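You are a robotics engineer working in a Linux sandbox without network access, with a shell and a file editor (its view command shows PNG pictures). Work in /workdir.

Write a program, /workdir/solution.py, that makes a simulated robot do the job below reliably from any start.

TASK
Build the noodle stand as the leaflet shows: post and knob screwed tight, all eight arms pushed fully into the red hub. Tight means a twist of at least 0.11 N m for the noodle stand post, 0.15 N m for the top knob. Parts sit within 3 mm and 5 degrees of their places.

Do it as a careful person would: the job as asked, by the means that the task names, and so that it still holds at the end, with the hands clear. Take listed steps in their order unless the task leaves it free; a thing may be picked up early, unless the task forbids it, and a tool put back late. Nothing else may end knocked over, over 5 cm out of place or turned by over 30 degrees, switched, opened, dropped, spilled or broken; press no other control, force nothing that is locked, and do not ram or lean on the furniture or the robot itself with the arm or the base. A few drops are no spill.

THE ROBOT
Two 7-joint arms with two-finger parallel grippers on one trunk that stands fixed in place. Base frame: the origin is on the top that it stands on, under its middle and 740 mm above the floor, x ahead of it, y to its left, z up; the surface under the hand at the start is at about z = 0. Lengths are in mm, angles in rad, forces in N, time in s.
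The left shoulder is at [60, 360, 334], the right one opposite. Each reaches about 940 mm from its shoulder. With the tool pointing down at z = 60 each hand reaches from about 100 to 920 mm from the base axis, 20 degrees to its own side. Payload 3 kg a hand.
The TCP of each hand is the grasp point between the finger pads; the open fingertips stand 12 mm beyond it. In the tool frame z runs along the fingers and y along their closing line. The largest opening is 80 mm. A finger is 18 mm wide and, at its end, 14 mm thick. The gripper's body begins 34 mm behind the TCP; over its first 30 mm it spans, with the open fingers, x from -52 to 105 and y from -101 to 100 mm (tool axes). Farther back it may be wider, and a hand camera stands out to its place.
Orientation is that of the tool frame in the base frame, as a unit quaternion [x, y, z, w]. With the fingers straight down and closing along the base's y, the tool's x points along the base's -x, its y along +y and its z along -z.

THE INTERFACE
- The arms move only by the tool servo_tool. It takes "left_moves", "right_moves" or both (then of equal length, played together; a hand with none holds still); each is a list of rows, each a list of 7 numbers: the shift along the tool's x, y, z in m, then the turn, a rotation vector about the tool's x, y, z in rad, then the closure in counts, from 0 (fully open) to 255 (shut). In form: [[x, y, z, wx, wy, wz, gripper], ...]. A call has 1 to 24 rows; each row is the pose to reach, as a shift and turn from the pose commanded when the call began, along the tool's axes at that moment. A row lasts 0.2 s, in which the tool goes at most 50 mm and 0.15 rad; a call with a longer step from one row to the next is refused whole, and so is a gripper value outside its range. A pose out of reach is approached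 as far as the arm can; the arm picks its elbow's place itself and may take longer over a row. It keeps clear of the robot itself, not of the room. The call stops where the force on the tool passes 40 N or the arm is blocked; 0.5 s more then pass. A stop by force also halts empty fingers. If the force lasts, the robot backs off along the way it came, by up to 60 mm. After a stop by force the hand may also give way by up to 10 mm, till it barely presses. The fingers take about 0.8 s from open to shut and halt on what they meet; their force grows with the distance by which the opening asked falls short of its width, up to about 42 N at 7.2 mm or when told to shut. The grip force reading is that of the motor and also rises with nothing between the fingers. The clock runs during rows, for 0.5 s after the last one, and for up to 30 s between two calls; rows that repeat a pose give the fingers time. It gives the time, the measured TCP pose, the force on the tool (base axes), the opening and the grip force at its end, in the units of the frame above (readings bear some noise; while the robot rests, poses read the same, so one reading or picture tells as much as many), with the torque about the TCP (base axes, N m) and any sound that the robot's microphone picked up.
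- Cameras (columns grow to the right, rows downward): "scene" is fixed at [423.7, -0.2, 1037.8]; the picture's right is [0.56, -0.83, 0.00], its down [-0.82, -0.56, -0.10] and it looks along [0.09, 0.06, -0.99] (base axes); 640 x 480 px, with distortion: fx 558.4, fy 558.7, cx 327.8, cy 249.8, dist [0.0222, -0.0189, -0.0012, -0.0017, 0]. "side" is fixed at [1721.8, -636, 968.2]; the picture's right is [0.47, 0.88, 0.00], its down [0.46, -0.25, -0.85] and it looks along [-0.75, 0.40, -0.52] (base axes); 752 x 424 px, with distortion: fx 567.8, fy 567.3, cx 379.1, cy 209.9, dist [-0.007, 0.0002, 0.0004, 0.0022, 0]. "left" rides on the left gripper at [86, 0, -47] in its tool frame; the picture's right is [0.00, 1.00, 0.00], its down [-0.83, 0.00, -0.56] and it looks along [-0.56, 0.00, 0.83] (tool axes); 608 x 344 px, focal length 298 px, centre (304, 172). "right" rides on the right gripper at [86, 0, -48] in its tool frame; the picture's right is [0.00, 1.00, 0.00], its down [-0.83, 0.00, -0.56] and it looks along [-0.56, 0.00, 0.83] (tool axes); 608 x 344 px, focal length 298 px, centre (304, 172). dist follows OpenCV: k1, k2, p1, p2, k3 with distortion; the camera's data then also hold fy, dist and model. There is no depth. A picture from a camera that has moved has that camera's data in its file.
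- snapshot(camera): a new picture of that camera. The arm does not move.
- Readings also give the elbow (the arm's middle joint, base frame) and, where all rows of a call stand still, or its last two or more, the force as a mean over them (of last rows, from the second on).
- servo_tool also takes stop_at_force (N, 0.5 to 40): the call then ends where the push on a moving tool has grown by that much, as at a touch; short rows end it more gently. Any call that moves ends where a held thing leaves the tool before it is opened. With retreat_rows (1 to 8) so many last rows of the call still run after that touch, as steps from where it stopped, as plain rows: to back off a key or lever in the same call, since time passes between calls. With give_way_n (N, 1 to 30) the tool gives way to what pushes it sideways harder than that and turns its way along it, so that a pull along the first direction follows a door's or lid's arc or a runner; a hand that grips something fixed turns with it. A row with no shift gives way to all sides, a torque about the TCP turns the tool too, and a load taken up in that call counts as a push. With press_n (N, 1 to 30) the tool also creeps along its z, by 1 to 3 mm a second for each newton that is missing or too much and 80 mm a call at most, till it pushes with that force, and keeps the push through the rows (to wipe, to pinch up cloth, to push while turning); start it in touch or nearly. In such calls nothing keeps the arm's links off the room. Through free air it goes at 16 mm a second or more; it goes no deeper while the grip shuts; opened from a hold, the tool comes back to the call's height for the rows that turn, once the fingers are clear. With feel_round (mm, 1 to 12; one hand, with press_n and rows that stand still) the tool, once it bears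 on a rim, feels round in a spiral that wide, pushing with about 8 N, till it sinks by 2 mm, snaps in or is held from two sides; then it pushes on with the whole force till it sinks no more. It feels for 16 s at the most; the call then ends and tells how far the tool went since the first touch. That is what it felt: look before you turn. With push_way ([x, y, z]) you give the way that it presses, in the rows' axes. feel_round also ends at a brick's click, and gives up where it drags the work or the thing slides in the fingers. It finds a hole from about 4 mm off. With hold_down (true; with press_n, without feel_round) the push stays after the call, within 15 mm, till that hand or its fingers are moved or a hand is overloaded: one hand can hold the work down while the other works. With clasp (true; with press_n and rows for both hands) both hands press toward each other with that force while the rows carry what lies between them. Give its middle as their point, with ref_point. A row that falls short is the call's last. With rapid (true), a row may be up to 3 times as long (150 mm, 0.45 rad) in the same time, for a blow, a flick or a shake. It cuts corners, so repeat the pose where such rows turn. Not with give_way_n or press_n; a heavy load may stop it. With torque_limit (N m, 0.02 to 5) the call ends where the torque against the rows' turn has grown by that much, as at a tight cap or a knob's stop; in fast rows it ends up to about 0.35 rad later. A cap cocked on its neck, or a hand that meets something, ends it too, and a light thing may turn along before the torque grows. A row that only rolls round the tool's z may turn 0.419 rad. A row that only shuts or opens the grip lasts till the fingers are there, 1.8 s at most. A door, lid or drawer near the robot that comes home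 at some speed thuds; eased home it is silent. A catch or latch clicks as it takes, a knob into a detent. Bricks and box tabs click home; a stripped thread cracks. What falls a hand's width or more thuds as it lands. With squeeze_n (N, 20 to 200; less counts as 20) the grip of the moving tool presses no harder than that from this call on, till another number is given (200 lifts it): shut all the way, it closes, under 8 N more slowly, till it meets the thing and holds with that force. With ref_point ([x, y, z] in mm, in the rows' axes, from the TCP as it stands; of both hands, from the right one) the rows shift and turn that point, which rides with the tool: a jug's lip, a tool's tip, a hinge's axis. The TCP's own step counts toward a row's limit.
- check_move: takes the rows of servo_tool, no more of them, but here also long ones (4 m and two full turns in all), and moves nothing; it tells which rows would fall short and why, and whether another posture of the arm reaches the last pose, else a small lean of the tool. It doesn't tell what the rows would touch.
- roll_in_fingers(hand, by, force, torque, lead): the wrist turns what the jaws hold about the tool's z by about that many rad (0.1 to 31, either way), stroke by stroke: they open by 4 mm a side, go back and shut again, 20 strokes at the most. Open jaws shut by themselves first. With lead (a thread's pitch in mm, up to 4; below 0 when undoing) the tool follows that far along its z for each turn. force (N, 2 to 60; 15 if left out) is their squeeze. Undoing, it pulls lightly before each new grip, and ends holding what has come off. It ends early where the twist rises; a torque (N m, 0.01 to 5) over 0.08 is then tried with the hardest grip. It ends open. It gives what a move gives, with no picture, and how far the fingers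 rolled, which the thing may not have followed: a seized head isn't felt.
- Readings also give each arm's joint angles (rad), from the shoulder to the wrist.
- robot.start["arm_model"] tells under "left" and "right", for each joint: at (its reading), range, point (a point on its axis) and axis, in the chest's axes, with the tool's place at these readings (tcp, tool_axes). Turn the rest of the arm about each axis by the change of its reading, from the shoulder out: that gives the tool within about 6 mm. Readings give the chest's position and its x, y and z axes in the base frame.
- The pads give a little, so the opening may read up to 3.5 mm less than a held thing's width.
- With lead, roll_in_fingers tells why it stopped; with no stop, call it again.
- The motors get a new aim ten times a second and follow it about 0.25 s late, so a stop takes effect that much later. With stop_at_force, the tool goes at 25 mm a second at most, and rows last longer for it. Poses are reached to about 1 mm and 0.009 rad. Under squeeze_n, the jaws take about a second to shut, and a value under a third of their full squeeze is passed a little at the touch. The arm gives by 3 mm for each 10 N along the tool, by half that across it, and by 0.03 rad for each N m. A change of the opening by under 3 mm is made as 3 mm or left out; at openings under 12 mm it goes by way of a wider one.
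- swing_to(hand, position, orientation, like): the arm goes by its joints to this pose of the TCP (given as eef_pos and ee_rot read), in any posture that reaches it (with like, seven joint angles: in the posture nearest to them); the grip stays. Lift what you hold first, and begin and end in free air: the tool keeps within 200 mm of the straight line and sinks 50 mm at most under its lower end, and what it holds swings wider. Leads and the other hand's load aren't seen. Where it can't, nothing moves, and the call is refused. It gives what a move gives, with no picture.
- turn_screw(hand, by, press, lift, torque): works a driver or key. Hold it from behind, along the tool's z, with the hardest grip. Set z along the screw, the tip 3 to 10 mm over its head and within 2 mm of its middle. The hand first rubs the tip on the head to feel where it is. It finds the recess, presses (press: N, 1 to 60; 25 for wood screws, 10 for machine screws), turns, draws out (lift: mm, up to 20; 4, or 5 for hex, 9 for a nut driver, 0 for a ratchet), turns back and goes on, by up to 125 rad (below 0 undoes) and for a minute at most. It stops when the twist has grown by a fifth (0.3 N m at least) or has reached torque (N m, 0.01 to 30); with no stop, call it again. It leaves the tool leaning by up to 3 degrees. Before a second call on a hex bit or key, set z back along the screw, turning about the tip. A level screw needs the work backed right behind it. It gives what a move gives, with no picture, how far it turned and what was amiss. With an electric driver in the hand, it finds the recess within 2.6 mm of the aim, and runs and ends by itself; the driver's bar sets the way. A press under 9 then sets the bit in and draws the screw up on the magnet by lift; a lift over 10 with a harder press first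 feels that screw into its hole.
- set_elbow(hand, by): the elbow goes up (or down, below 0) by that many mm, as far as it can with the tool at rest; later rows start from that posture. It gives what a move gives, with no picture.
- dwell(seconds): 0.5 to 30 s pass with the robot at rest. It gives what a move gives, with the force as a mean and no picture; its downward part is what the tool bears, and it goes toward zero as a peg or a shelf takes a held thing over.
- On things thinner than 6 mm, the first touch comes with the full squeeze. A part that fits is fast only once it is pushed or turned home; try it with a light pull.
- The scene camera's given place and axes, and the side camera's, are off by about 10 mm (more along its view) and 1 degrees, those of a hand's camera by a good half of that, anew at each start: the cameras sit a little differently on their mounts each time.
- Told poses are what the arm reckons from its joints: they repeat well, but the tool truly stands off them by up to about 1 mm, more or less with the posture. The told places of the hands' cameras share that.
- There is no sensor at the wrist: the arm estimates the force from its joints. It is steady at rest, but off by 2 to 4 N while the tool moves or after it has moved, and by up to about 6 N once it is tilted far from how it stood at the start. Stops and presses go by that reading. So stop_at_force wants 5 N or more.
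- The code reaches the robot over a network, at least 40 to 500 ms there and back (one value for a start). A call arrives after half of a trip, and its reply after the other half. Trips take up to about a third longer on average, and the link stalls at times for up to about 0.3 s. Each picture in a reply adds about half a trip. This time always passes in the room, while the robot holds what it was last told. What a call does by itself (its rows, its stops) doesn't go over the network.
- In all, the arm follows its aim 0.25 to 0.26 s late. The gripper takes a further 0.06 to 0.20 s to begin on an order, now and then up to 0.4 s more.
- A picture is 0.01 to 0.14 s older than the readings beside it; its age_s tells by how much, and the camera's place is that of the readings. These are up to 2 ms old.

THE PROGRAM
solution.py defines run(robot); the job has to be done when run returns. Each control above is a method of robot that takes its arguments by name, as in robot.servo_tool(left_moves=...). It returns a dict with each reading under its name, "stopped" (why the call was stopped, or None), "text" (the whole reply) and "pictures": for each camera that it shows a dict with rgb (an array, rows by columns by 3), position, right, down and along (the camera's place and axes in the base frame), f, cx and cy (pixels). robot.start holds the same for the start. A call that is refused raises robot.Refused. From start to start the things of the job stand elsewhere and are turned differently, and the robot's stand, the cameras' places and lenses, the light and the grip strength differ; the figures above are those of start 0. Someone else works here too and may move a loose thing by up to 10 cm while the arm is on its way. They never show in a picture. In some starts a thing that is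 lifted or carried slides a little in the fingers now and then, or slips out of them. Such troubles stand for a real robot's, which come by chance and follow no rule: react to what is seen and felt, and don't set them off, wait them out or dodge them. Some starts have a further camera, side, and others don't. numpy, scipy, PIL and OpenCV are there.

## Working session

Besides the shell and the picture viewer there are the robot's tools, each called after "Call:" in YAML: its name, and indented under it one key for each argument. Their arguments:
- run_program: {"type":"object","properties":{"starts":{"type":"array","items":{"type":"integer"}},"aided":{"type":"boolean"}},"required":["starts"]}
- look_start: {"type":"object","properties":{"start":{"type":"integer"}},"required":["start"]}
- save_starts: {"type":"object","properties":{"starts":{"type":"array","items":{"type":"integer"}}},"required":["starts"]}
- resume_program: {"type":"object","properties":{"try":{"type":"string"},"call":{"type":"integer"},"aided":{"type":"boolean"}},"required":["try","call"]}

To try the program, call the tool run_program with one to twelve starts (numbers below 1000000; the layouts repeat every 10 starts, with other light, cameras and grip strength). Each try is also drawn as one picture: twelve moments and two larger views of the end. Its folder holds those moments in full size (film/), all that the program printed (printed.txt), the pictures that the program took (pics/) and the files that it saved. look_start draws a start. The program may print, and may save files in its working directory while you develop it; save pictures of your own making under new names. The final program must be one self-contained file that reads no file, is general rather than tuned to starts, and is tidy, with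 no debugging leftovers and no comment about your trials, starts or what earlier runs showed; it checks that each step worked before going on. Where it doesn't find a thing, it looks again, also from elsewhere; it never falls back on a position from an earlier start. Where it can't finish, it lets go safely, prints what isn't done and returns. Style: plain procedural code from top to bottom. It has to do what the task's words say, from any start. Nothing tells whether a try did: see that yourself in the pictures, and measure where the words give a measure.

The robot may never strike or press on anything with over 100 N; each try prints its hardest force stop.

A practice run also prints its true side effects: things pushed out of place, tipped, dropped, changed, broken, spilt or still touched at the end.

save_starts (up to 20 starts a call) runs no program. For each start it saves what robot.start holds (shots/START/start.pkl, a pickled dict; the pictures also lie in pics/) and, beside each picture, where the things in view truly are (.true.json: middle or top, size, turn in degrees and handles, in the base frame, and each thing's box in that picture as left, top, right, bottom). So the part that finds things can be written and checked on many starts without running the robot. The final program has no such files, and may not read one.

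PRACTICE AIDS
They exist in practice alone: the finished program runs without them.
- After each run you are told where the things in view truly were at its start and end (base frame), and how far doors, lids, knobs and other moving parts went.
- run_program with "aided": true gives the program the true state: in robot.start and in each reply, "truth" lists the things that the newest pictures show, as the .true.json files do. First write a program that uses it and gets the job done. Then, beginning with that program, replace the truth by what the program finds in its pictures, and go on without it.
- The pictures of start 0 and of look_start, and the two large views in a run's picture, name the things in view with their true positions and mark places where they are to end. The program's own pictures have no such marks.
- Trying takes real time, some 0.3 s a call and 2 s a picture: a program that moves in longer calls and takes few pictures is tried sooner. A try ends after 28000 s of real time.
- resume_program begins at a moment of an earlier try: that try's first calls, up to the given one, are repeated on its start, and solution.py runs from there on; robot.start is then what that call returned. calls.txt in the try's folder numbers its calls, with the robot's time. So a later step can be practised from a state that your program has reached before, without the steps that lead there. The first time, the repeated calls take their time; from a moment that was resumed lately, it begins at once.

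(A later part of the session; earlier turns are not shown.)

```bash
cd /workdir && cat src/e_post.py
```

```text
# ---------------------------------------------------------------- watching the stand

def on_stand(kind, z):
    return make_part(kind, flat(bot.stand.p) + z * UP, np.eye(3))


def offsets(spacing, radius):
    """Level offsets that cover a disc, ring by ring from its middle."""
    yield np.zeros(3)
    for ring in range(1, int(radius / spacing) + 1):
        for n in range(6 * ring):
            yield ring * spacing * toward((n + 0.5) * 60 * DEG / ring)


def see_stand(view, radius=12):
    """Measures the stand by its foot, its foot and post, or its crown, seeking up to radius from where it was."""
    was, best = bot.stand, None
    spacing = 14 * np.linalg.norm(was.p - view.p) / view.f
    turns, give, enough = ((0, 15, -15), LEVEL, 0.55) if was.kind == "crown" else ((0,), FIXED, 0.7)
    for offset in offsets(spacing, radius):
        for turn in turns:
            seen = make_part(was.kind, was.p + offset, turn_by(turn * DEG * UP) @ was.R)
            for reaches in ((14, 9, 6), (4, 3, 2, 2)):
                knob = make_part("knob", flat(seen.p) + KNOB_MIDDLE * UP, np.eye(3))
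                shown = covered(view, knob) if "knob" in bot.placed else view
                seen = fit(seen, [shown], (spacing, spacing, 0.3), give, reaches)
            best = seen if best is None or seen.score > best.score else best
        if best.score > enough:
            break
    dbg("stand", best)
    if best.score < 0.42:
        raise Setback("the stand is not where it was")
    yaw = azimuth_of(was.R[:, 0])
    best.R = axes(UP, toward(yaw + wrap(azimuth_of(best.R[:, 0]) - yaw, 45 * DEG)))
    best.p[2] = was.p[2]
    bot.stand = best


def look_over(hand, turn=90):
    """Looks down on the whole stand from the hand's side and measures it."""
    target = flat(bot.stand.p) + (HUB_MIDDLE if "post" in bot.placed else 120) * UP
    azimuth = outward(hand, target) + SIDE[hand] * (turn + 45 + 10 * bot.variation) * DEG
    go_over(hand, *look_pose(target, azimuth, 56 * DEG, 330))
    view = look(hand)
    see_stand(view, 120)
    return view


def height_error(hand, kind, z):
    """How far a part on the stand sits above its place, from two sides; None if it is not there."""
    views = [look_over(hand, turn) for turn in (40, 130)]
    seen = fit(on_stand(kind, z), views, (2, 2, 10), LEVEL if kind == "hub" else FIXED)
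    dbg("height", seen, seen.p[2] - z)
    truth(kind)
    return seen.p[2] - z if seen.score > 0.3 else None


def turn_stand(hand, angle):
    """Turns the stand by its top, clockwise so that no thread loosens, and draws it to where it first stood."""
    top, z = ("knob", KNOB_HEAD) if "knob" in bot.placed else ("foot", FOOT_STUD_TOP + 1)
    angle = min(angle, 110 * DEG)
    set_opening(hand, 70)
    azimuth = outward(hand, bot.stand.p) + SIDE[hand] * 100 * DEG + angle
    go_over(hand, flat(bot.stand.p) + max(z + 30, 150) * UP, pointing_down(azimuth))
    see_stand(look(hand))
    move(hand, flat(bot.stand.p) + z * UP)
    grip(hand, 0)
    check_grip(hand, top)
    back = np.clip(flat(bot.home - bot.stand.p), -100, 100)
    x, y, _ = back @ aim(hand)[1]
    shares = np.linspace(0, 1, math.ceil(max(angle / 0.1, np.linalg.norm(back) / 7, 1)) + 1)
    stopped = play(hand, [(x * s, y * s, -1.5, 0, 0, angle * s) for s in shares] + [(x, y, 0, 0, 0, angle)] * 2)
    grip(hand, 70)
    bot.stand.p[:2], bot.stand.R = pose(hand)[0][:2], turn_by(-angle * UP) @ bot.stand.R
    if stopped:
        bot.home = bot.stand.p.copy()
    rise(hand, CLEAR_Z)


def bring_back():
    """If someone has moved the stand, a free hand draws it back to where both hands reach it well."""
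    distances = {hand: shoulder_distance(hand, bot.stand.p) for hand in HANDS if not bot.held[hand]}
    hand = min(distances, key=distances.get)
    if np.linalg.norm(flat(bot.home - bot.stand.p)) > 25 and distances[hand] < 770:
        park(OTHER[hand])
        turn_stand(hand, 0.0)
        park(hand)


# ---------------------------------------------------------------- post, hub and knob

def turn_about(hand, point, angle, step, **options):
    """Turns the tool clockwise about the vertical through a point and tells why it stopped, if it did."""
    p, R = aim(hand)
    count = math.ceil(abs(angle) / step - 1e-6)
    turns = [-UP * angle * (n + 1) / count for n in range(count)]
    rows = [(*(R.T @ (turn_by(turn) - np.eye(3)) @ (p - point)), *(R.T @ turn)) for turn in turns]
    return play(hand, rows, **options)


def downward(hand, force):
    """The options with which a leaning tool presses straight down."""
    return {"press_n": force, "push_way": (aim(hand)[1].T @ -UP).tolist()}


def lower_onto(hand, half, stud_top):
    """Slides the held part, whose bottom lies half below its middle, a little way over the stud."""
    kind = bot.held[hand].kind
    R = pointing_down(own_side(hand) if kind == "hub" else wrist_middle(hand, bot.stand.p) + 140 * DEG)

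    def over(height, offset=np.zeros(3)):
        return carry_pose(hand, flat(bot.stand.p + offset) + (stud_top + half + height) * UP, UP, R)

    def see_below():
        view = look(hand)
        view.hidden += hulls_of(carried(hand), view)
        see_stand(view, 30)

    go_over(hand, *over(25), z=over(25)[0][2])
    see_below()
    for offset in [np.zeros(3), *offsets(1.2, 2.5)]:
        see_held(hand)
        move(hand, *over(8, offset))
        see_below()
        move(hand, *over(2.5, offset))
        play(hand, [STILL] * 12, **downward(hand, 6))
        check_grip(hand, kind)
        bottom = point_on(carried(hand), -half)
        dbg("peck", offset, bottom - flat(bot.stand.p))
        if bottom[2] < stud_top - 3.2:
            return
        rise(hand, over(14)[0][2])
    raise Setback(f"the {kind} does not go over the stud")


def level_tool(hand):
    return pointing_down(azimuth_of(aim(hand)[1][:, 0]))


def roll(hand, angle, step, **options):
    count = min(24, math.ceil(abs(angle) / step))
    return play(hand, [(0, 0, 0, 0, 0, angle * (n + 1) / count) for n in range(count)], **options)


def let_go_of_twist(hand):
    """Opens the fingers and gives the twist that they bore; the arm rests, so its reading's error drops out."""
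    twist = bot.reading[hand + "_wrist_torque"][2]
    let_go(hand, opening(hand) + 12)
    return twist - bot.reading[hand + "_wrist_torque"][2]


def start_thread(hand):
    """Turns the held part onto its stud and lets go; gives the height at which to grip it again."""
    kind = bot.held[hand].kind
    for _ in range(2):
        turn_about(hand, from_frame(bot.held[hand], *aim(hand)).p, min(2.8, roll_left(hand, 1)), 0.14,
                   **downward(hand, 6))
    bot.stand.p[:2] = carried(hand).p[:2]
    dbg("started", carried(hand))
    let_go_of_twist(hand)
    bot.placed.add(kind)
    return pose(hand)[0][2] + 1.5


def screw_home(hand, kind, z):
    """Turns a part, stroke by stroke with the open hand round it, till it bears a tight thread's twist."""
    twist = 0.0
    for _ in range(18):
        near = twist > 0.08
        move(hand, flat(bot.stand.p) + (z + 4) * UP, level_tool(hand))
        roll(hand, -min(1.2 if near else 6, roll_left(hand, -1)), 0.35)
        move(hand, flat(bot.stand.p) + z * UP, level_tool(hand))
        grip(hand, 0)
        check_grip(hand, kind)
        if near or roll(hand, roll_left(hand, 1) - 0.3, 0.2, press_n=9, torque_limit=0.4):
            roll(hand, 0.2, 0.02, press_n=13)
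        bot.stand.p[:2] = pose(hand)[0][:2]
        z = max(z - 1.0, pose(hand)[0][2] + 0.5)
        twist = let_go_of_twist(hand)
        dbg("twist", twist)
        if twist > 0.21:
            rise(hand, CLEAR_Z)
            return
    raise Setback(f"the {kind} does not get tight")


def screw_on(kind, half, middle, stud_top, grip_z):
    """Mounts the post or the knob; one that already sits on its stud is only screwed on."""
    hand = "left"
    error = height_error(hand, kind, middle) if kind in bot.placed else None
    if error is None:
        bot.placed.discard(kind)
        hand = fetch(kind)
        lower_onto(hand, half, stud_top)
        z = start_thread(hand)
    else:
        z = grip_z + max(error, 0) + 1.5
        set_opening(hand, 60)
        go_over(hand, flat(bot.stand.p) + (z + 4) * UP, pointing_down(wrist_middle(hand, bot.stand.p)))
    screw_home(hand, kind, z)
    error = height_error(hand, kind, middle)
    if error is None or error > 2.5:
        raise Setback(f"the {kind} is not screwed down")


def mount_post():
    if "post" not in bot.placed:
        bring_back()
    screw_on("post", POST_HALF, BOSS_TOP + POST_HALF, FOOT_STUD_TOP, POST_TOP + POST_STUD - PALM)
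    bot.stand.kind = "stand"


def mount_hub():
    hand = "left"
    if "hub" not in bot.placed:
        hand = fetch("hub")
        lower_onto(hand, HUB_HALF, POST_TOP + POST_STUD)
        p, R = aim(hand)
        travel(hand, p + (HUB_MIDDLE + 3 - carried(hand).p[2]) * UP, R, step=4, stop_at_force=7)
        play(hand, [STILL] * 6, **downward(hand, 6))
        let_go(hand, 76)
        bot.placed.add("hub")
        rise(hand, CLEAR_Z)
    error = height_error(hand, "hub", HUB_MIDDLE)
    if error is None:
        bot.placed.discard("hub")
    if error is None or error > 2.5:
        raise Setback("the hub does not sit on the post")
    bot.stand = on_stand("crown", HUB_MIDDLE)


def mount_knob():
    screw_on("knob", KNOB_HALF, KNOB_MIDDLE, POST_TOP + POST_STUD, KNOB_HEAD)
```

```bash
cd /workdir && cat src/f_arms.py src/g_main.py src/dev.py
```

```text
# ---------------------------------------------------------------- arms

def hole_azimuth(hole):
    return azimuth_of(bot.stand.R[:, 0]) + hole * 45 * DEG


def seated_arm(hole):
    """An arm that is fully in its hole, where it droops a little."""
    way = toward(hole_azimuth(hole))
    axis = unit(0.04 * UP - way)
    return make_part("arm", bot.stand.p + HUB_FACE * way - (ARM_HALF - TENON) * axis, axes(axis, UP))


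def butt_offsets(arm, views):
    """For each view that shows the arm's butt end, how much farther out it lies than it should."""
    for view in views:
        points, miss, slope, clear, _ = find_edges(arm, view, 8)
        rate = -slope @ arm.R[:, 2]
        end = ((points - arm.p) @ arm.R[:, 2] < 1 - ARM_HALF) & (rate * np.linalg.norm(arm.p - view.p) > 0.35 * view.f)
        if end.any():
            yield np.median(np.where(clear[end] > 0.5, miss[end] / rate[end], TENON))


def see_arm(hole, views):
    """Tells how well an arm fits what the views show at a hole, and how far it stands out."""
    seated = seated_arm(hole)
    views = [covered(view, bot.stand, on_stand("knob", KNOB_MIDDLE)) for view in views]
    seen = fit(seated, views, (3, 3, 0.5), (0.005, 0.005, 0.04))
    seen.p += seen.R[:, 2] * ((seated.p - seen.p) @ seen.R[:, 2])
    return np.mean([match(seen, view)[0] for view in views]), min(butt_offsets(seen, views), default=0.0)


def count_arms(hand):
    """Looks at the stand from two sides and notes, for each filled hole, how far its arm stands out."""
    first, place = look_over(hand, 110), bot.stand.p
    views = [first, look_over(hand, 40)]
    first.p = first.p + bot.stand.p - place
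    seen = {hole: see_arm(hole, views) for hole in range(8)}
    bot.arms = {hole: gap for hole, (score, gap) in seen.items() if score > 0.45}
    dbg("count", [(hole, round(score, 2), round(float(gap), 1)) for hole, (score, gap) in seen.items()])
    inserted()


def next_holes():
    """The free holes that complete the first cross, or else all free holes."""
    free = [hole for hole in range(8) if hole not in bot.arms]
    return [hole for hole in free if all((hole - other) % 2 == 0 for other in bot.arms)] or free


def room_for(hand, p, R, angle=0.0):
    """How far a hand that points down at p, and its wrist, keep from the stand, were that turned by the angle."""
    points = np.array([bot.stand.p + HUB_FACE * toward(n * 45 * DEG) for n in range(8)]
                      + [bot.stand.p + r * toward(hole_azimuth(hole) - angle)
                         for hole in bot.arms for r in range(50, 190, 15)])
    x, y, _ = ((points - p) @ pointing_down(azimuth_of(R[:, 0]))).T
    ahead, aside, _ = ((points - p + 207 * R[:, 2]) @ pointing_down(outward(hand, p))).T
    return min(np.maximum(abs(x - 25) - 85, abs(y) - 102).min(),
               np.maximum(abs(ahead + 98) - 63, abs(aside * SIDE[hand] - 22) - 110).min(), 15.0)


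def make_room(hand, part):
    """Turns the stand if one of its arms lies in the way of the hand that is to come down on a part."""
    p, R, _ = grip_pose(hand, part)
    for _ in range(4 if bot.arms else 0):
        angle = max(np.arange(0, 360, 5) * DEG, key=lambda turn: room_for(hand, p, R, turn))
        dbg("room", room_for(hand, p, R), angle / DEG, room_for(hand, p, R, angle))
        if room_for(hand, p, R, angle) < -10:
            raise Setback(f"the {part.kind} lies too near the stand")
        if room_for(hand, p, R, angle) < room_for(hand, p, R) + 8:
            return
        turn_stand(hand, angle)
        count_arms(hand)


def entry_turn(holder):
    """How far the way into the hub has to turn from straight across the holding hand for the other one to reach."""
    hand, away = OTHER[holder], outward(holder, bot.stand.p)
    turns = SIDE[hand] * np.arange(0, 37, 4) * DEG
    return min(turns, key=lambda turn: max(710, shoulder_distance(hand, bot.stand.p + 180 * toward(away + turn))))


def present_hole(holder, wanted):
    """Turns one of the wanted holes to where the other hand can get at it, and gives that hole."""
    for _ in range(6):
        count_arms(holder)
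        goal = outward(holder, bot.stand.p) + entry_turn(holder)
        angles = {hole: (hole_azimuth(hole) - goal + 7 * DEG) % (2 * math.pi) - 7 * DEG for hole in wanted()}
        if not angles:
            raise Setback("the stand's arms are not as they were")
        hole = min(angles, key=angles.get)
        if angles[hole] < 7 * DEG:
            return hole
        turn_stand(holder, angles[hole])
    raise Setback("the stand does not turn")


def hold_stand(holder):
    """Grips the knob with the hand leaning back as far as its wrist allows, which leaves room for the other one."""
    p = flat(bot.stand.p) + KNOB_HEAD * UP
    away = toward(outward(holder, p))
    R = axes(away * math.tan((28 + shoulder_distance(holder, p) / 30) * DEG) - UP, UP)
    grip(holder, 70)
    swing(holder, p - 55 * away + 95 * UP, R)
    if not can_reach(holder, p, R):
        dbg("backing off")
        place = aim(OTHER[holder])[0]
        move(OTHER[holder], place + 45 * unit(flat(place - p)), within=25)
    move(holder, p - 30 * R[:, 2], R)
    move(holder, p, R)
    grip(holder, 0)
    check_grip(holder, "knob")


def leave_stand(holder):
    grip(holder, 70)
    p, R = aim(holder)
    move(holder, p - 60 * R[:, 2] + 45 * UP, within=25)


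def side_view(hand):
    """The other hand's view, from low down, of the arm before its hole, set right by the hub that it shows too."""
    view = covered(look(OTHER[hand]), on_stand("knob", KNOB_MIDDLE), *map(seated_arm, bot.arms))
    hub = fit(bot.stand, [view], (2, 2, 2), FIXED, (6, 4, 3, 2, 2))
    dbg("side", hub, hub.p - bot.stand.p)
    if hub.score < 0.4:
        raise Setback("the hub is not seen from the side")
    view.hidden += finger_hulls(hand, view)
    view.p = view.p + bot.stand.p - hub.p
    return in_tool_axes(view, hand)


def top_view(hand):
    """The holding hand's view of the arm before its hole; wood does not show against the foot."""
    view = look(OTHER[hand])
    see_stand(view)
    return in_tool_axes(covered(view, on_stand("foot", 0)), hand)


def slide_in(hand, hole):
    """Lines the held arm up with a hole, has the other hand hold the stand, and pushes the arm home."""
    def at(tip, above=int(bot.variation / 2)):
        azimuth = hole_azimuth(hole)
        p = bot.stand.p + (tip + ARM_HALF) * toward(azimuth) + above * UP
        return carry_pose(hand, p, -toward(azimuth), pointing_down(azimuth))

    def tip_distance():
        return np.linalg.norm(flat(point_on(carried(hand), ARM_HALF) - bot.stand.p))

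    holder, azimuth = OTHER[hand], hole_azimuth(hole)
    across = outward(holder, bot.stand.p) + SIDE[holder] * 105 * DEG + entry_turn(holder) / 2
    elevation = (20 + 6 * abs(bot.variation)) * DEG
    move(holder, *look_pose(bot.stand.p + 50 * toward(azimuth), across, elevation, 330), within=25)
    rise(hand, HUB_MIDDLE + 55)
    move(hand, *at(100, 55))
    move(hand, *at(100))
    fit_held(hand, [side_view(hand)], 1)
    move(hand, *at(92))
    side = side_view(hand)
    fit_held(hand, [side], 1)
    hold_stand(holder)
    move(hand, *at(40))
    fit_held(hand, [side, top_view(hand)], 3)
    dbg("front", point_on(carried(hand), ARM_HALF) - bot.stand.p)
    move(hand, *at(34))
    travel(hand, *at(19), step=1.5, stop_at_force=7)
    dbg("entered", tip_distance())
    if tip_distance() > 23:
        move(hand, *at(92))
        leave_stand(holder)
        raise Setback("the arm does not go into the hole")
    push_home(hand, hole, at(SEAT - 4)[0])
    dbg("pushed", tip_distance())
    let_go(hand, 40)


def push_home(hand, hole, p):
    """Pushes toward the hub, to p and a little farther if need be, till the hand feels the arm seated."""
    way = toward(hole_azimuth(hole))
    R = aim(hand)[1]
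    for farther in (0, 2, 4, 6):
        stopped = travel(hand, p - farther * way, R, step=2)
        dbg("push", farther, np.array(bot.reading[hand + "_contact_force"]) @ way)
        if stopped or np.array(bot.reading[hand + "_contact_force"]) @ way > 6:
            return


def push_butt(hand, hole):
    """Pushes an arm that sits in its hole home with the shut fingers."""
    way, R = toward(hole_azimuth(hole)), pointing_down(hole_azimuth(hole))
    touch = bot.stand.p + (SEAT + 2 * ARM_HALF + 9) * way - 6 * UP
    set_opening(hand, 0)
    go_over(hand, touch + 25 * way, R)
    push_home(hand, hole, touch - 3 * way)
    move(hand, touch + 25 * way, R)
    set_opening(hand, 40)


def mount_arm():
    if len(bot.arms) == 8:
        return
    bring_back()
    hand = fetch("arm")
    holder, p = OTHER[hand], aim(hand)[0]
    away = flat(p - bot.stand.p)
    move(hand, p + max(0, 325 - np.linalg.norm(away)) * unit(away), within=25)
    hole = present_hole(holder, next_holes)
    slide_in(hand, hole)
    rise(hand, HUB_MIDDLE + 50)
    park(hand)
    view = look(holder)
    see_stand(view)
    score = see_arm(hole, [view])[0]
    dbg("mounted", hole, score)
    inserted()
    leave_stand(holder)
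    if score < 0.45:
        raise Setback("the arm did not stay in its hole")
    bot.arms[hole] = 0.0


def standing_out():
    """The holes whose arms seem to stand out; an arm that was felt to be home a second time is doubted less."""
    return [hole for hole, gap in bot.arms.items() if gap > (4.0 if hole in bot.pushed_again else 1.9)]


def check_arms():
    """Tells whether all eight arms are fully in; if one stands out, pushes it home."""
    park("right")
    count_arms("left")
    suspects = standing_out()
    if suspects:
        hole = present_hole("left", lambda: suspects)
        hold_stand("left")
        push_butt("right", hole)
        bot.pushed_again.add(hole)
        park("right")
        leave_stand("left")
    return len(bot.arms) == 8 and not suspects

# ---------------------------------------------------------------- the job

def wake(robot):
    bot.robot, bot.reading = robot, robot.start
    bot.closure, bot.shift, bot.mount, bot.told, bot.aim, bot.camera, bot.held = {}, {}, {}, {}, {}, {}, {}
    bot.stand, bot.home, bot.placed, bot.arms, bot.pushed_again, bot.hints = None, None, set(), {}, set(), {}
    for hand in HANDS:
        bot.closure[hand], bot.shift[hand], bot.mount[hand], bot.held[hand] = 0, np.zeros(3), np.zeros(6), None
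        note_pose(hand)
        bot.aim[hand] = bot.told[hand]
        view = make_view(robot.start["pictures"][hand])
        bot.camera[hand] = in_frame(make_part("camera", view.p, view.R), *bot.told[hand])


def clear_hands():
    """Draws both hands back and parks them; only a loose part stays in the fingers."""
    for hand in HANDS:
        if bot.held[hand] and (bot.held[OTHER[hand]] or not has_grip(hand, bot.held[hand].kind)):
            bot.held[hand] = None
    for hand in sorted(HANDS, key=lambda one: bot.held[one] is None):
        if not bot.held[hand]:
            grip(hand, max(opening(hand) + 14, 30))
        p, R = aim(hand)
        if p[2] < CLEAR_Z - 10 or R[2, 2] > -0.7:
            travel(hand, p - 40 * R[:, 2], R)
    for hand in sorted(HANDS, key=lambda one: -pose(one)[1][2, 2] < 0.9):
        park(hand)


def put_down(hand):
    """Lowers a held part onto the hand's board, or as near to it as it touches down, and lets go."""
    part, R = bot.held[hand], level_tool(hand)
    depth = max((piece @ part.R.T + part.p)[:, 2].max() for piece in SHAPES[part.kind])
    p = flat(bot.stand.p) + 310 * toward(own_side(hand)) + (max(depth, 12) + 10) * UP
    go_over(hand, p + 45 * UP, R)
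    travel(hand, p, R, step=3, stop_at_force=5)
    let_go(hand, opening(hand) + 16)


def persist(step):
    """Runs a step till it works out, looking at the stand anew and from other sides after each setback."""
    for attempt, bot.variation in enumerate((0, 1, -1, 2, -2, 0, 1)):
        try:
            if attempt:
                clear_hands()
            if attempt and bot.stand and step is not leave:
                (count_arms if "knob" in bot.placed else look_over)("right" if bot.held["left"] else "left")
                clear_hands()
            return step()
        except (Setback, bot.robot.Refused) as trouble:
            dbg("SETBACK", step.__name__, trouble)
            print(f"setback: {trouble}")
    raise Setback("no attempt worked out")


def mount_arms():
    for _ in range(20):
        if len(bot.arms) < 8:
            persist(mount_arm)
            checkpoint(4 + len(bot.arms))
        elif persist(check_arms):
            return
    raise Setback("the arms do not stay in")


def leave():
    """Ends with both hands empty and clear of the stand."""
    clear_hands()
    for hand in HANDS:
        if bot.held[hand]:
            put_down(hand)
            park(hand)


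def run(robot):
    wake(robot)
    undone = ["finding the foot", "post", "hub", "knob", "arms"]
    try:
        for step in (survey, mount_post, mount_hub, mount_knob):
            persist(step)
            undone.pop(0)
            checkpoint(5 - len(undone))
        mount_arms()
        print("the stand is built")
    except Setback:
        print(f"not done: {', '.join(undone)} ({len(bot.arms)} of 8 arms are in)")
    try:
        persist(leave)
    except Setback:
        print("not done: clearing the hands")
    checkpoint(13)


# ================================================================ development only
import pickle, os, sys, time, traceback
np.set_printoptions(precision=2, suppress=True, linewidth=170)
DEV = SimpleNamespace(calls=0, truth={}, t0=0, views=[])


LOG = open("log.txt", "w", buffering=1)


def log(*args):
    print(*args, file=LOG)


def _fmt(a):
    if isinstance(a, SimpleNamespace) and hasattr(a, "kind"):
        return f"<{a.kind} {np.round(a.p, 1).tolist()} " + (f"yaw{azimuth_of(a.R[:, 0]) / DEG:.1f}" if a.kind in ("hub", "crown") and a.R[2, 2] > .999 else f"z{np.round(a.R[:, 2], 3).tolist()}") + f" s{a.score:.2f}>"
    if isinstance(a, (list, tuple)):
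        return "[" + ", ".join(map(_fmt, a)) + "]"
    if isinstance(a, float):
        return f"{a:.3f}"
    return str(a)


def dbg(*args):
    log(f"@{DEV.calls}", *map(_fmt, args))


def truth(*names):
    for t in DEV.truth:
        if any(n in t["name"] for n in names):
            log("      truth", t["name"], t["centre"], t["yaw"], t["tilt"], t["foot_top_z"])


class Spy:
    def __init__(self, robot):
        self._r, self.start, self.Refused = robot, robot.start, robot.Refused

    def __getattr__(self, name):
        def call(**kw):
            r = getattr(self._r, name)(**kw)
            DEV.calls += 1
            DEV.truth = r.get("truth", DEV.truth)
            for h in HANDS:
                if h + "_joint angles" in r:
                    q = np.array(r[h + "_joint angles"])
                    lim = np.array(bot.robot.start["arm_model"][h]["range"])
                    m = np.minimum(q - lim[:, 0], lim[:, 1] - q)
                    if (h + "_moves" in kw or kw.get("hand") == h) and (m.min() < 0.08 or abs(q[2]) > 0.9):
                        log(f"@{DEV.calls} EDGE {h} j{m.argmin() + 1} {m.min():.2f} q3 {q[2]:.2f} in",
                            *[f.name for f in traceback.extract_stack()[-6:-1] if f.name not in ("play", "travel", "move")])
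            if name == "snapshot":
                pic = r["pictures"][kw["camera"]]
                log(f"   {DEV.calls} snap {kw['camera']}")
                os.makedirs("meta", exist_ok=True)
                pickle.dump((kw["camera"], pic, {k: v for k, v in bot.reading.items() if k not in ("pictures", "truth", "arm_model")},
                             dict(bot.mount), dict(bot.shift), r.get("truth"), dict(bot.camera)), open(f"meta/{DEV.calls:03d}.pkl", "wb")) if KEEP_VIEWS else None
            elif "time_s" in r:
                for h in HANDS:
                    if h + "_moves" in kw or kw.get("hand") == h or name == "dwell":
                        extra = [l for l in r["text"].split("\n") if l and not l.startswith(("left_", "right_", "chest", "time_s", "left joints", "right joints"))]
                        opts = {k: v for k, v in kw.items() if not k.endswith("_moves") and k not in ("push_way", "position", "orientation", "like")} if name == "servo_tool" else name
                        log(f"   {DEV.calls} {r['time_s']} {h[0]}{len(kw.get(h + '_moves', []))} {r[h + '_eef_pos']} F{r[h + '_contact_force']} T{r[h + '_wrist_torque']}"
                              f" w{r[h + '_gripper_width']} q{r[h + '_joint angles'][2]},{r[h + '_joint angles'][4]},{r[h + '_joint angles'][5]},{r[h + '_joint angles'][6]}", opts or "", "|", " / ".join(extra)[:330])
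            return r
        return call


def checkpoint(tag):
    state = {k: v for k, v in vars(bot).items() if k not in ("robot", "reading")}
    pickle.dump((state, DEV.calls, bot.robot.start["arm_model"]), open(f"state_{tag}.pkl", "wb"))
    dbg("CHECKPOINT", tag)


def restore(robot, path):
    state, DEV.calls, model = pickle.load(open(path, "rb"))
    vars(bot).update(state)
    if bot.stand.kind == "hub":
        bot.stand.kind = "crown"
    bot.robot = Spy(robot)
    bot.robot.start = {**robot.start, "arm_model": model}
    bot.reading = robot.start
    if "left_eef_pos" not in robot.start:
        bot.reading = bot.robot.dwell(seconds=0.5)
        DEV.calls -= 1


KEEP_VIEWS = True


def inserted():
    hub = [t for t in DEV.truth if 'hub' in t['name']]
    if not hub:
        return
    c, out = np.array(hub[0]['centre']), []
    for t in DEV.truth:
        if 'drying' in t['name'] and t['centre'][2] > 100:
            d = np.array(t['centre']) - c
            out.append(f"az{azimuth_of(d) / DEG:.1f} r{np.hypot(*d[:2]):.1f} z{t['centre'][2]:.0f} t{t['tilt']}")
    log("      ARMS hub", c, hub[0]['yaw'], hub[0]['tilt'], "|", "; ".join(out))


def in_truth(hand):
    p, R = pose(hand)
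    near = [t for t in DEV.truth if bot.held[hand].kind in t['name'].replace('arm hub', 'hub') and np.linalg.norm(t['centre'] - p) < 110]
    near.sort(key=lambda t: np.linalg.norm(t['centre'] - carried(hand).p))
    return f"TRUE {np.round(R.T @ (near[0]['centre'] - p), 1)} t{near[0]['tilt']}" if near else ""


real_run = run


def resume(robot, path, first):
    def skip():
        pass
    restore(robot, path)
    globals()["wake"] = lambda robot: None
    keep = checkpoint
    globals()["checkpoint"] = lambda tag: keep(tag) if tag > first else None
    for name in ("survey", "mount_post", "mount_hub", "mount_knob")[:first]:
        globals()[name] = skip
    real_run(robot)
```

```bash
cd /workdir && cat exp/tight.py; cat exp/full.py; cat res.sh sm.sh ctx.sh edit.py; ls runs | tail -30; grep -h "twist" runs/042*/log.txt | awk '{printf "%s:%s ", $1,$3} END {print ""}'
```

```text
def yaws():
    bot.robot.snapshot(camera="scene")
    y = {}
    for cam in ("scene", "left"):
        if cam != "scene":
            bot.robot.snapshot(camera=cam)
        for t in DEV.truth:
            for k in ("foot", "post", "knob", "hub"):
                if k in t["name"]:
                    y[k] = t["yaw"]
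        if "foot" in y and "post" in y:
            break
    return y


def screw_home(hand, kind, z):
    below = "foot" if kind == "post" else "post"
    def stroke(angle, step, press):
        nonlocal z
        move(hand, flat(bot.stand.p) + (z + 4) * UP, level_tool(hand))
        if roll_left(hand, 1) < angle + 0.2:
            roll(hand, -roll_left(hand, -1), 0.35)
        move(hand, flat(bot.stand.p) + z * UP, level_tool(hand))
        grip(hand, 0)
        t0 = bot.reading[hand + "_wrist_torque"][2]
        roll(hand, min(angle, roll_left(hand, 1) - 0.2), step, **({"press_n": press} if press else {}))
        t1 = bot.reading[hand + "_wrist_torque"][2]
        zz = pose(hand)[0][2]
        bot.stand.p[:2] = pose(hand)[0][:2]
        z = max(z - 1.0, zz + 0.5)
        twist = let_go_of_twist(hand)
        y = yaws()
        rel = wrap((y.get(kind, 0) - y.get(below, 0)) * DEG) / DEG
        dbg("STROKE", kind, press, angle, "twist", twist, "T", t0, t1, "z", zz, "rel", round(rel), y, bot.reading[hand + "_finger_force"])
        return rel
    last = None
    for _ in range(12):
        rel = stroke(4.0, 0.2, 4)
        if last is not None and abs(wrap((rel - last) * DEG)) < 3 * DEG:
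            break
        last = rel
    for press in (0, 0, 0, 2, 2, 2, 4, 4, 4, 4, 6, 6, 6, 6, 9, 9, 9, 13, 13, 13):
        if kind == "knob":
            z = KNOB_HEAD + 1
        stroke(0.4, 0.04, press)
    rise(hand, CLEAR_Z)


def run(robot):
    restore(robot, "/workdir/runs/042_start32/state_3.pkl")
    persist(mount_knob)
def run(robot):
    real_run(Spy(robot))
#!/bin/bash
# res.sh RUN STEP : build a resume from checkpoint STEP of RUN
d=$(ls -d /workdir/runs/$1*)
cat > /workdir/exp/res.py <<E
def run(robot):
    resume(robot, "$d/state_$2.pkl", $2)
E
cd /workdir && python3 build.py dev exp/res.py; basename $d; grep "CHECKPOINT $2\$" $d/log.txt
#!/bin/bash
# sm.sh RUN : one-line summaries
for d in /workdir/runs/$1*; do echo "== $(basename $d) last: $(grep CHECKPOINT $d/log.txt | tail -1)  pecks $(grep -c ' peck ' $d/log.txt) entries $(grep -c ' entered ' $d/log.txt) pushes $(grep -c ' pushed ' $d/log.txt) butts $(grep -c ' butt' $d/log.txt)"
grep -E "SETBACK|refused" $d/log.txt | cut -c1-${2:-170} | head -8
grep ARMS $d/log.txt | tail -1 | sed -e 's/az[-0-9.]* //g' -e 's/ *ARMS//'; done
for d in /workdir/runs/$1*; do echo -n "$(basename $d): back $(grep -c 'backing off' $d/log.txt) reach $(grep -c 'of reach' $d/log.txt) EDGE:"; grep EDGE $d/log.txt | awk '{k=$3" "($5<0.08?$4:"q3")" "$(NF-1)"/"$NF; c[k]++} END{for(k in c) printf " %s x%d;",k,c[k]}'; echo; done
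#!/bin/bash
# ctx.sh RUN K N [W]: N lines before the K-th setback
f=$(ls -d /workdir/runs/$1*)/log.txt
n=$(grep -n SETBACK $f | sed -n "$2p" | cut -d: -f1)
sed -n "$((n-$3)),$((n+${5:-0}))p" $f | grep -v ' snap ' | sed -e 's/ T\[[^]]*\]//' | cut -c1-${4:-330}
def sub(f,a,b):
    f='/workdir/src/'+f+('' if f.endswith('.py') else '.py'); t=open(f).read(); assert t.count(a)==1,(f,a,t.count(a)); open(f,'w').write(t.replace(a,b))
033_start0
033_start4
033_start8
034_start0
035_start1
035_start2
035_start5
035_start6
035_start7
035_start9
036_start5
037_start11
037_start12
037_start17
037_start18
038_start18
039_start21
039_start23
039_start27
039_start29
040_start29
041_start29
042_start30
042_start31
042_start32
042_start33
042_start34
042_start9
043_start32
044_start32
@113:-0.040 @119:-0.020 @126:0.330 @196:left @202:0.010 @208:-0.040 @214:0.010 @220:-0.010 @226:-0.020 @232:-0.010 @238:0.320 @85:0.000 @91:-0.050 @98:0.220 @167:left @173:-0.050 @179:-0.020 @185:-0.020 @191:-0.020 @197:0.020 @203:0.040 @210:0.140 @216:0.090 @222:0.120 @228:0.170 @234:0.140 @241:0.260 @84:-0.010 @90:-0.020 @96:-0.010 @102:-0.090 @108:0.200 @114:0.170 @120:0.140 @126:0.110 @132:0.180 @138:0.170 @144:0.100 @150:0.120 @156:0.090 @162:0.090 @168:0.140 @174:0.150 @180:0.100 @186:0.100 @209:0.120 @215:0.160 @221:0.200 @227:0.180 @233:0.290 @354:-0.010 @360:-0.030 @366:0.020 @372:0.000 @378:0.010 @384:0.010 @391:0.160 @397:0.130 @404:0.100 @411:0.010 @419:0.210 @426:0.200 @433:0.260 @460:0.250 @85:0.080 @91:-0.030 @97:0.230 @172:-0.020 @178:-0.050 @184:-0.010 @190:0.010 @196:-0.060 @202:0.030 @209:0.120 @216:0.370 @83:-0.030 @89:-0.010 @96:0.350 @188:0.030 @194:-0.070 @200:0.020 @206:-0.040 @212:-0.010 @218:-0.040 @225:0.260 @85:-0.020 @91:-0.020 @97:0.250 @184:0.000 @190:0.000 @196:-0.010 @202:0.010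 @208:0.020 @214:-0.010 @220:0.290 
```

```bash
cd /workdir && for r in runs/043* runs/044*; do echo $r; grep -v "^   [0-9]" $r/log.txt | tail -60; done; for r in runs/042*; do echo $r; grep "finger_force\|twist" $r/log.txt | awk '{printf "%s ", $3} END {print ""}'; done
```

```text
runs/043_start32
@40 seek [ 434.37 -422.02   24.  ] [<post [438.7, -417.5, 30.5] z[0.028, 1.0, 0.003] s0.90>]
@45 take 120 <post [438.9, -417.7, 30.8] z[0.025, 1.0, -0.001] s0.88>
@47 take 45 <post [439.0, -417.4, 30.4] z[0.024, 1.0, 0.006] s0.79>
@53 held <post [0.3, -0.0, -0.2] z[-1.0, 0.002, 0.003] s0.00> -> <post [0.2, 0.2, -0.9] z[-1.0, 0.01, -0.006] s0.75> TRUE [-20.5   0.    0.3] t90
@56 held <post [0.2, 0.2, -0.9] z[-1.0, 0.01, -0.006] s0.75> -> <post [0.1, 0.2, -0.6] z[-1.0, 0.008, -0.006] s0.82> TRUE [-19.5  -0.1  -0.3] t1
@60 offered <post [571.8, -159.3, 190.1] z[0.002, -0.002, 1.0] s0.00> -> <post [572.5, -159.8, 190.2] z[0.008, 0.011, 1.0] s0.70>
      truth noodle stand post [573.0, -159.0, 210.0] 84.0 1 [109.0, 310.0]
@69 stand <foot [571.8, -129.6, -0.4] z[0.0, 0.0, 1.0] s0.98>
@70 held <post [-0.6, -0.5, 86.0] z[0.0, 0.005, -1.0] s0.00> -> <post [-0.1, -0.9, 84.7] z[-0.008, 0.007, -1.0] s0.54> TRUE [-0.3 -0.9 66.7] t0
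@72 stand <foot [571.8, -129.6, -0.4] z[0.0, 0.0, 1.0] s0.97>
@74 peck [0. 0. 0.] [ 1.74  1.16 31.69]
@76 started <post [573.3, -129.3, 110.6] z[-0.001, -0.004, 1.0] s0.00>
@84 STROKE post 1 4.000 twist 0.110 T -0.080 -0.060 z 196.360 rel 58 {'foot': 8.0, 'hub': 178.0, 'post': 66.0, 'knob': -94.0} 0.100
@91 STROKE post 1 4.000 twist -0.020 T -0.110 -0.010 z 195.560 rel -170 {'foot': 6.0, 'hub': 178.0, 'post': -164.0, 'knob': -94.0} 0.000
@98 STROKE post 1 4.000 twist 0.010 T -0.070 -0.040 z 194.660 rel -35 {'foot': 3.0, 'hub': 178.0, 'post': -32.0, 'knob': -94.0} 0.200
@105 STROKE post 1 4.000 twist 0.150 T -0.170 0.080 z 192.960 rel -146 {'foot': -20.0, 'hub': 178.0, 'post': -166.0, 'knob': -94.0} 0.200
@112 STROKE post 1 4.000 twist 0.070 T -0.090 0.090 z 192.660 rel -145 {'foot': -93.0, 'hub': 178.0, 'post': 122.0, 'knob': -94.0} 0.000
@118 STROKE post 1 0.400 twist 0.130 T -0.150 0.010 z 192.660 rel -146 {'foot': -97.0, 'hub': 178.0, 'post': 117.0, 'knob': -94.0} 0.100
@124 STROKE post 5 0.400 twist 0.170 T -0.140 0.110 z 192.860 rel -146 {'foot': -99.0, 'hub': 178.0, 'post': 115.0, 'knob': -94.0} 0.200
@131 STROKE post 5 0.400 twist 0.170 T -0.010 0.020 z 192.460 rel -145 {'foot': -99.0, 'hub': 178.0, 'post': 116.0, 'knob': -94.0} 0.100
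@137 STROKE post 9 0.400 twist 0.100 T -0.130 0.090 z 192.760 rel -146 {'foot': -100.0, 'hub': 178.0, 'post': 114.0, 'knob': -94.0} 0.100
@143 STROKE post 9 0.400 twist 0.130 T -0.010 0.150 z 192.660 rel -146 {'foot': -102.0, 'hub': 178.0, 'post': 112.0, 'knob': -94.0} 0.000
@149 STROKE post 13 0.400 twist 0.250 T -0.020 0.200 z 192.560 rel -146 {'foot': -103.0, 'hub': 178.0, 'post': 111.0, 'knob': -94.0} 0.000
@155 STROKE post 13 0.400 twist 0.180 T -0.040 0.060 z 192.660 rel -146 {'foot': -104.0, 'hub': 178.0, 'post': 110.0, 'knob': -94.0} 0.000
@161 STROKE post 13 0.400 twist 0.080 T -0.030 -0.040 z 192.560 rel -146 {'foot': -105.0, 'hub': 178.0, 'post': 109.0, 'knob': -94.0} 0.000
@167 STROKE post 18 0.400 twist 0.190 T -0.140 0.180 z 192.360 rel -146 {'foot': -105.0, 'hub': 178.0, 'post': 109.0, 'knob': -94.0} 0.100
@173 STROKE post 18 0.400 twist 0.230 T 0.070 0.260 z 192.660 rel -146 {'foot': -105.0, 'hub': 178.0, 'post': 109.0, 'knob': -94.0} 0.000
@179 STROKE post 18 0.400 twist 0.250 T -0.100 0.180 z 192.360 rel -145 {'foot': -106.0, 'hub': 178.0, 'post': 109.0, 'knob': -94.0} 0.100
@185 STROKE post 24 0.400 twist 0.150 T -0.160 0.250 z 192.560 rel -145 {'foot': -106.0, 'hub': 178.0, 'post': 109.0, 'knob': -94.0} 0.000
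@191 STROKE post 24 0.400 twist 0.200 T -0.090 0.210 z 192.560 rel -145 {'foot': -106.0, 'hub': 178.0, 'post': 109.0, 'knob': -94.0} 0.100
@197 STROKE post 24 0.400 twist 0.250 T 0.020 0.320 z 192.760 rel -145 {'foot': -106.0, 'hub': 178.0, 'post': 109.0, 'knob': -94.0} 0.100
@204 STROKE post 29 0.400 twist 0.310 T -0.070 0.330 z 192.560 rel -146 {'foot': -106.0, 'hub': 178.0, 'post': 108.0, 'knob': -94.0} 0.100
@210 STROKE post 29 0.400 twist 0.310 T -0.030 0.270 z 192.660 rel -146 {'foot': -106.0, 'hub': 178.0, 'post': 108.0, 'knob': -94.0} 0.100
@214 stand <foot [581.2, -135.9, -0.1] z[-0.0, -0.0, 1.0] s0.88>
@216 stand <foot [580.3, -136.1, -0.1] z[0.0, -0.0, 1.0] s0.87>
@216 height <post [580.5, -136.4, 105.1] z[-0.0, -0.0, 1.0] s0.41> -0.927
      truth noodle stand post [581.0, -136.0, 126.0] 108.0 0 [26.0, 226.0]
runs/044_start32
@279 seek [418.24 267.76  24.  ] [<knob [417.8, 269.7, 26.9] z[-0.0, -0.0, 1.0] s0.88>]
@284 take 120 <knob [418.1, 270.1, 27.9] z[-0.0, -0.0, 1.0] s0.81>
@286 take 45 <knob [418.1, 270.2, 28.2] z[-0.0, -0.0, 1.0] s0.01>
@286 SETBACK mount_knob the knob is no longer where it was
@293 stand <crown [583.6, -132.4, 199.0] yaw0.5 s0.89>
@301 seek [249.97 117.6   24.  ] []
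@307 seek [273.22  13.12  24.  ] []
@308 swing refused left [ 214.52 -169.42  320.  ] it found no way there; nothing moved
@313 seek [153.45 -82.    24.  ] []
@321 seek [ 534.03 -172.29   24.  ] []
@328 seek [452.84 216.19  24.  ] [<knob [453.7, 216.9, 27.7] z[-0.0, -0.0, 1.0] s0.85>]
@333 take 120 <knob [453.7, 217.2, 28.6] z[-0.0, 0.0, 1.0] s0.79>
@335 take 45 <knob [453.8, 217.2, 29.1] z[0.0, 0.0, 1.0] s0.81>
@341 held <knob [-0.2, 0.0, 6.8] z[0.004, -0.0, -1.0] s0.00> -> <knob [0.2, -0.3, 6.0] z[0.046, -0.0, -0.999] s0.94> TRUE [-0.  -0.8  7.4] t0
@344 stand <crown [583.7, -133.0, 199.6] yaw-0.3 s0.83>
@345 held <knob [0.2, -0.3, 6.0] z[0.046, -0.0, -0.999] s0.94> -> <knob [0.6, -0.3, 5.7] z[0.053, -0.001, -0.999] s0.95> TRUE [-0.7 -0.4  7.5] t2
@347 stand <crown [583.8, -132.8, 199.7] yaw-0.2 s0.75>
@349 peck [0. 0. 0.] [ -0.76  -0.45 221.3 ]
@351 started <knob [585.7, -133.2, 239.3] z[0.0, 0.01, 1.0] s0.00>
@359 STROKE knob 4 4.000 twist -0.020 T -0.050 0.020 z 245.260 rel 116 {'foot': -4.0, 'hub': -94.0, 'post': -149.0, 'knob': -33.0} 0.000
@366 STROKE knob 4 4.000 twist 0.020 T 0.040 -0.080 z 244.460 rel -113 {'foot': -4.0, 'hub': -94.0, 'post': -149.0, 'knob': 98.0} 0.100
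@373 STROKE knob 4 4.000 twist -0.010 T -0.030 -0.110 z 243.260 rel 18 {'foot': -4.0, 'hub': -94.0, 'post': -149.0, 'knob': -131.0} 0.000
@380 STROKE knob 4 4.000 twist -0.010 T -0.150 0.060 z 242.960 rel 148 {'foot': -4.0, 'hub': -94.0, 'post': -149.0, 'knob': -1.0} 0.000
@387 STROKE knob 4 4.000 twist -0.030 T 0.100 -0.050 z 241.360 rel -81 {'foot': -4.0, 'hub': -94.0, 'post': -149.0, 'knob': 130.0} 0.100
@394 STROKE knob 4 4.000 twist -0.010 T -0.010 0.060 z 241.560 rel 51 {'foot': -4.0, 'hub': -94.0, 'post': -150.0, 'knob': -99.0} 0.100
@401 STROKE knob 4 4.000 twist 0.010 T 0.100 -0.020 z 239.860 rel -179 {'foot': -4.0, 'hub': -94.0, 'post': -150.0, 'knob': 31.0} 0.000
@408 STROKE knob 4 4.000 twist -0.020 T -0.110 0.050 z 238.460 rel -48 {'foot': -4.0, 'hub': -94.0, 'post': -150.0, 'knob': 162.0} 0.100
@415 STROKE knob 4 4.000 twist 0.180 T 0.050 0.010 z 235.860 rel -94 {'foot': -107.0, 'hub': 163.0, 'post': 108.0, 'knob': 14.0} 0.100
@422 STROKE knob 4 4.000 twist 0.220 T -0.010 0.130 z 232.960 rel -95 {'foot': 115.0, 'hub': 25.0, 'post': -31.0, 'knob': -126.0} 0.000
@428 STROKE knob 0 0.400 twist 0.090 T -0.090 -0.020 z 238.160 rel -95 {'foot': 93.0, 'hub': 3.0, 'post': -53.0, 'knob': -148.0} 0.000
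@434 STROKE knob 0 0.400 twist 0.200 T 0.080 0.110 z 237.860 rel -95 {'foot': 71.0, 'hub': -19.0, 'post': -75.0, 'knob': -170.0} 0.100
@441 STROKE knob 0 0.400 twist 0.090 T 0.010 -0.030 z 237.960 rel -96 {'foot': 49.0, 'hub': -41.0, 'post': -97.0, 'knob': 167.0} 0.100
@447 STROKE knob 2 0.400 twist 0.260 T -0.220 0.340 z 237.060 rel -96 {'foot': 45.0, 'hub': -45.0, 'post': -101.0, 'knob': 163.0} 0.000
@453 STROKE knob 2 0.400 twist 0.270 T -0.030 0.200 z 236.160 rel -97 {'foot': 39.0, 'hub': -51.0, 'post': -106.0, 'knob': 157.0} 0.000
@459 STROKE knob 2 0.400 twist 0.210 T -0.060 0.230 z 235.860 rel -97 {'foot': 37.0, 'hub': -53.0, 'post': -109.0, 'knob': 154.0} 0.000
@465 STROKE knob 4 0.400 twist 0.170 T -0.070 0.180 z 235.460 rel -97 {'foot': 35.0, 'hub': -55.0, 'post': -111.0, 'knob': 152.0} 0.000
@471 STROKE knob 4 0.400 twist 0.150 T 0.030 -0.030 z 237.260 rel -97 {'foot': 34.0, 'hub': -56.0, 'post': -112.0, 'knob': 151.0} 0.100
@477 STROKE knob 4 0.400 twist 0.150 T -0.050 0.100 z 236.360 rel -97 {'foot': 31.0, 'hub': -59.0, 'post': -115.0, 'knob': 148.0} 0.100
@483 STROKE knob 4 0.400 twist 0.140 T -0.020 0.100 z 235.160 rel -98 {'foot': 27.0, 'hub': -63.0, 'post': -119.0, 'knob': 143.0} 0.000
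@489 STROKE knob 6 0.400 twist 0.170 T -0.090 0.010 z 237.160 rel -98 {'foot': 22.0, 'hub': -68.0, 'post': -123.0, 'knob': 139.0} 0.100
@495 STROKE knob 6 0.400 twist 0.000 T -0.020 0.080 z 233.960 rel -99 {'foot': 18.0, 'hub': -72.0, 'post': -127.0, 'knob': 134.0} 0.300
@501 STROKE knob 6 0.400 twist 0.030 T -0.080 -0.110 z 225.260 rel -98 {'foot': 14.0, 'hub': -76.0, 'post': -132.0, 'knob': 130.0} 0.100
@507 STROKE knob 6 0.400 twist 0.070 T 0.000 0.100 z 225.860 rel -98 {'foot': 9.0, 'hub': -81.0, 'post': -137.0, 'knob': 125.0} 0.000
@513 STROKE knob 9 0.400 twist 0.220 T 0.000 0.110 z 227.660 rel -98 {'foot': 5.0, 'hub': -85.0, 'post': -141.0, 'knob': 121.0} 0.000
@520 STROKE knob 9 0.400 twist 0.080 T -0.120 0.040 z 225.060 rel -98 {'foot': 5.0, 'hub': -85.0, 'post': -141.0, 'knob': 121.0} 0.000
@526 STROKE knob 9 0.400 twist -0.030 T -0.160 0.130 z 225.060 rel -98 {'foot': 5.0, 'hub': -85.0, 'post': -141.0, 'knob': 121.0} 0.000
@532 STROKE knob 13 0.400 twist 0.100 T -0.150 -0.020 z 225.060 rel -99 {'foot': 4.0, 'hub': -86.0, 'post': -141.0, 'knob': 120.0} 0.100
@539 STROKE knob 13 0.400 twist 0.120 T -0.030 0.140 z 225.260 rel -98 {'foot': 1.0, 'hub': -89.0, 'post': -145.0, 'knob': 117.0} 0.100
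@546 STROKE knob 13 0.400 twist 0.210 T -0.100 0.010 z 225.060 rel -98 {'foot': 0.0, 'hub': -90.0, 'post': -145.0, 'knob': 117.0} 0.100
@550 stand <crown [633.2, -124.7, 199.0] yaw1.3 s0.80>
@552 stand <crown [632.5, -124.7, 199.0] yaw0.1 s0.84>
@552 height <knob [632.5, -124.7, 230.7] z[-0.0, -0.0, 1.0] s0.92> -0.348
      truth top knob [632.0, -124.0, 231.0] 117.0 0 [212.0, 250.0]
runs/042_start30
-0.040 -0.020 0.330 left 0.010 -0.040 0.010 -0.010 -0.020 -0.010 0.320 
runs/042_start31
0.000 -0.050 0.220 left -0.050 -0.020 -0.020 -0.020 0.020 0.040 0.140 0.090 0.120 0.170 0.140 0.260 
runs/042_start32
-0.010 -0.020 -0.010 -0.090 0.200 0.170 0.140 0.110 0.180 0.170 0.100 0.120 0.090 0.090 0.140 0.150 0.100 0.100 0.120 0.160 0.200 0.180 0.290 -0.010 -0.030 0.020 0.000 0.010 0.010 0.160 0.130 0.100 0.010 0.210 0.200 0.260 0.250 
runs/042_start33
0.080 -0.030 0.230 -0.020 -0.050 -0.010 0.010 -0.060 0.030 0.120 0.370 
runs/042_start34
-0.030 -0.010 0.350 0.030 -0.070 0.020 -0.040 -0.010 -0.040 0.260 
runs/042_start9
-0.020 -0.020 0.250 0.000 0.000 -0.010 0.010 0.020 -0.010 0.290 
```

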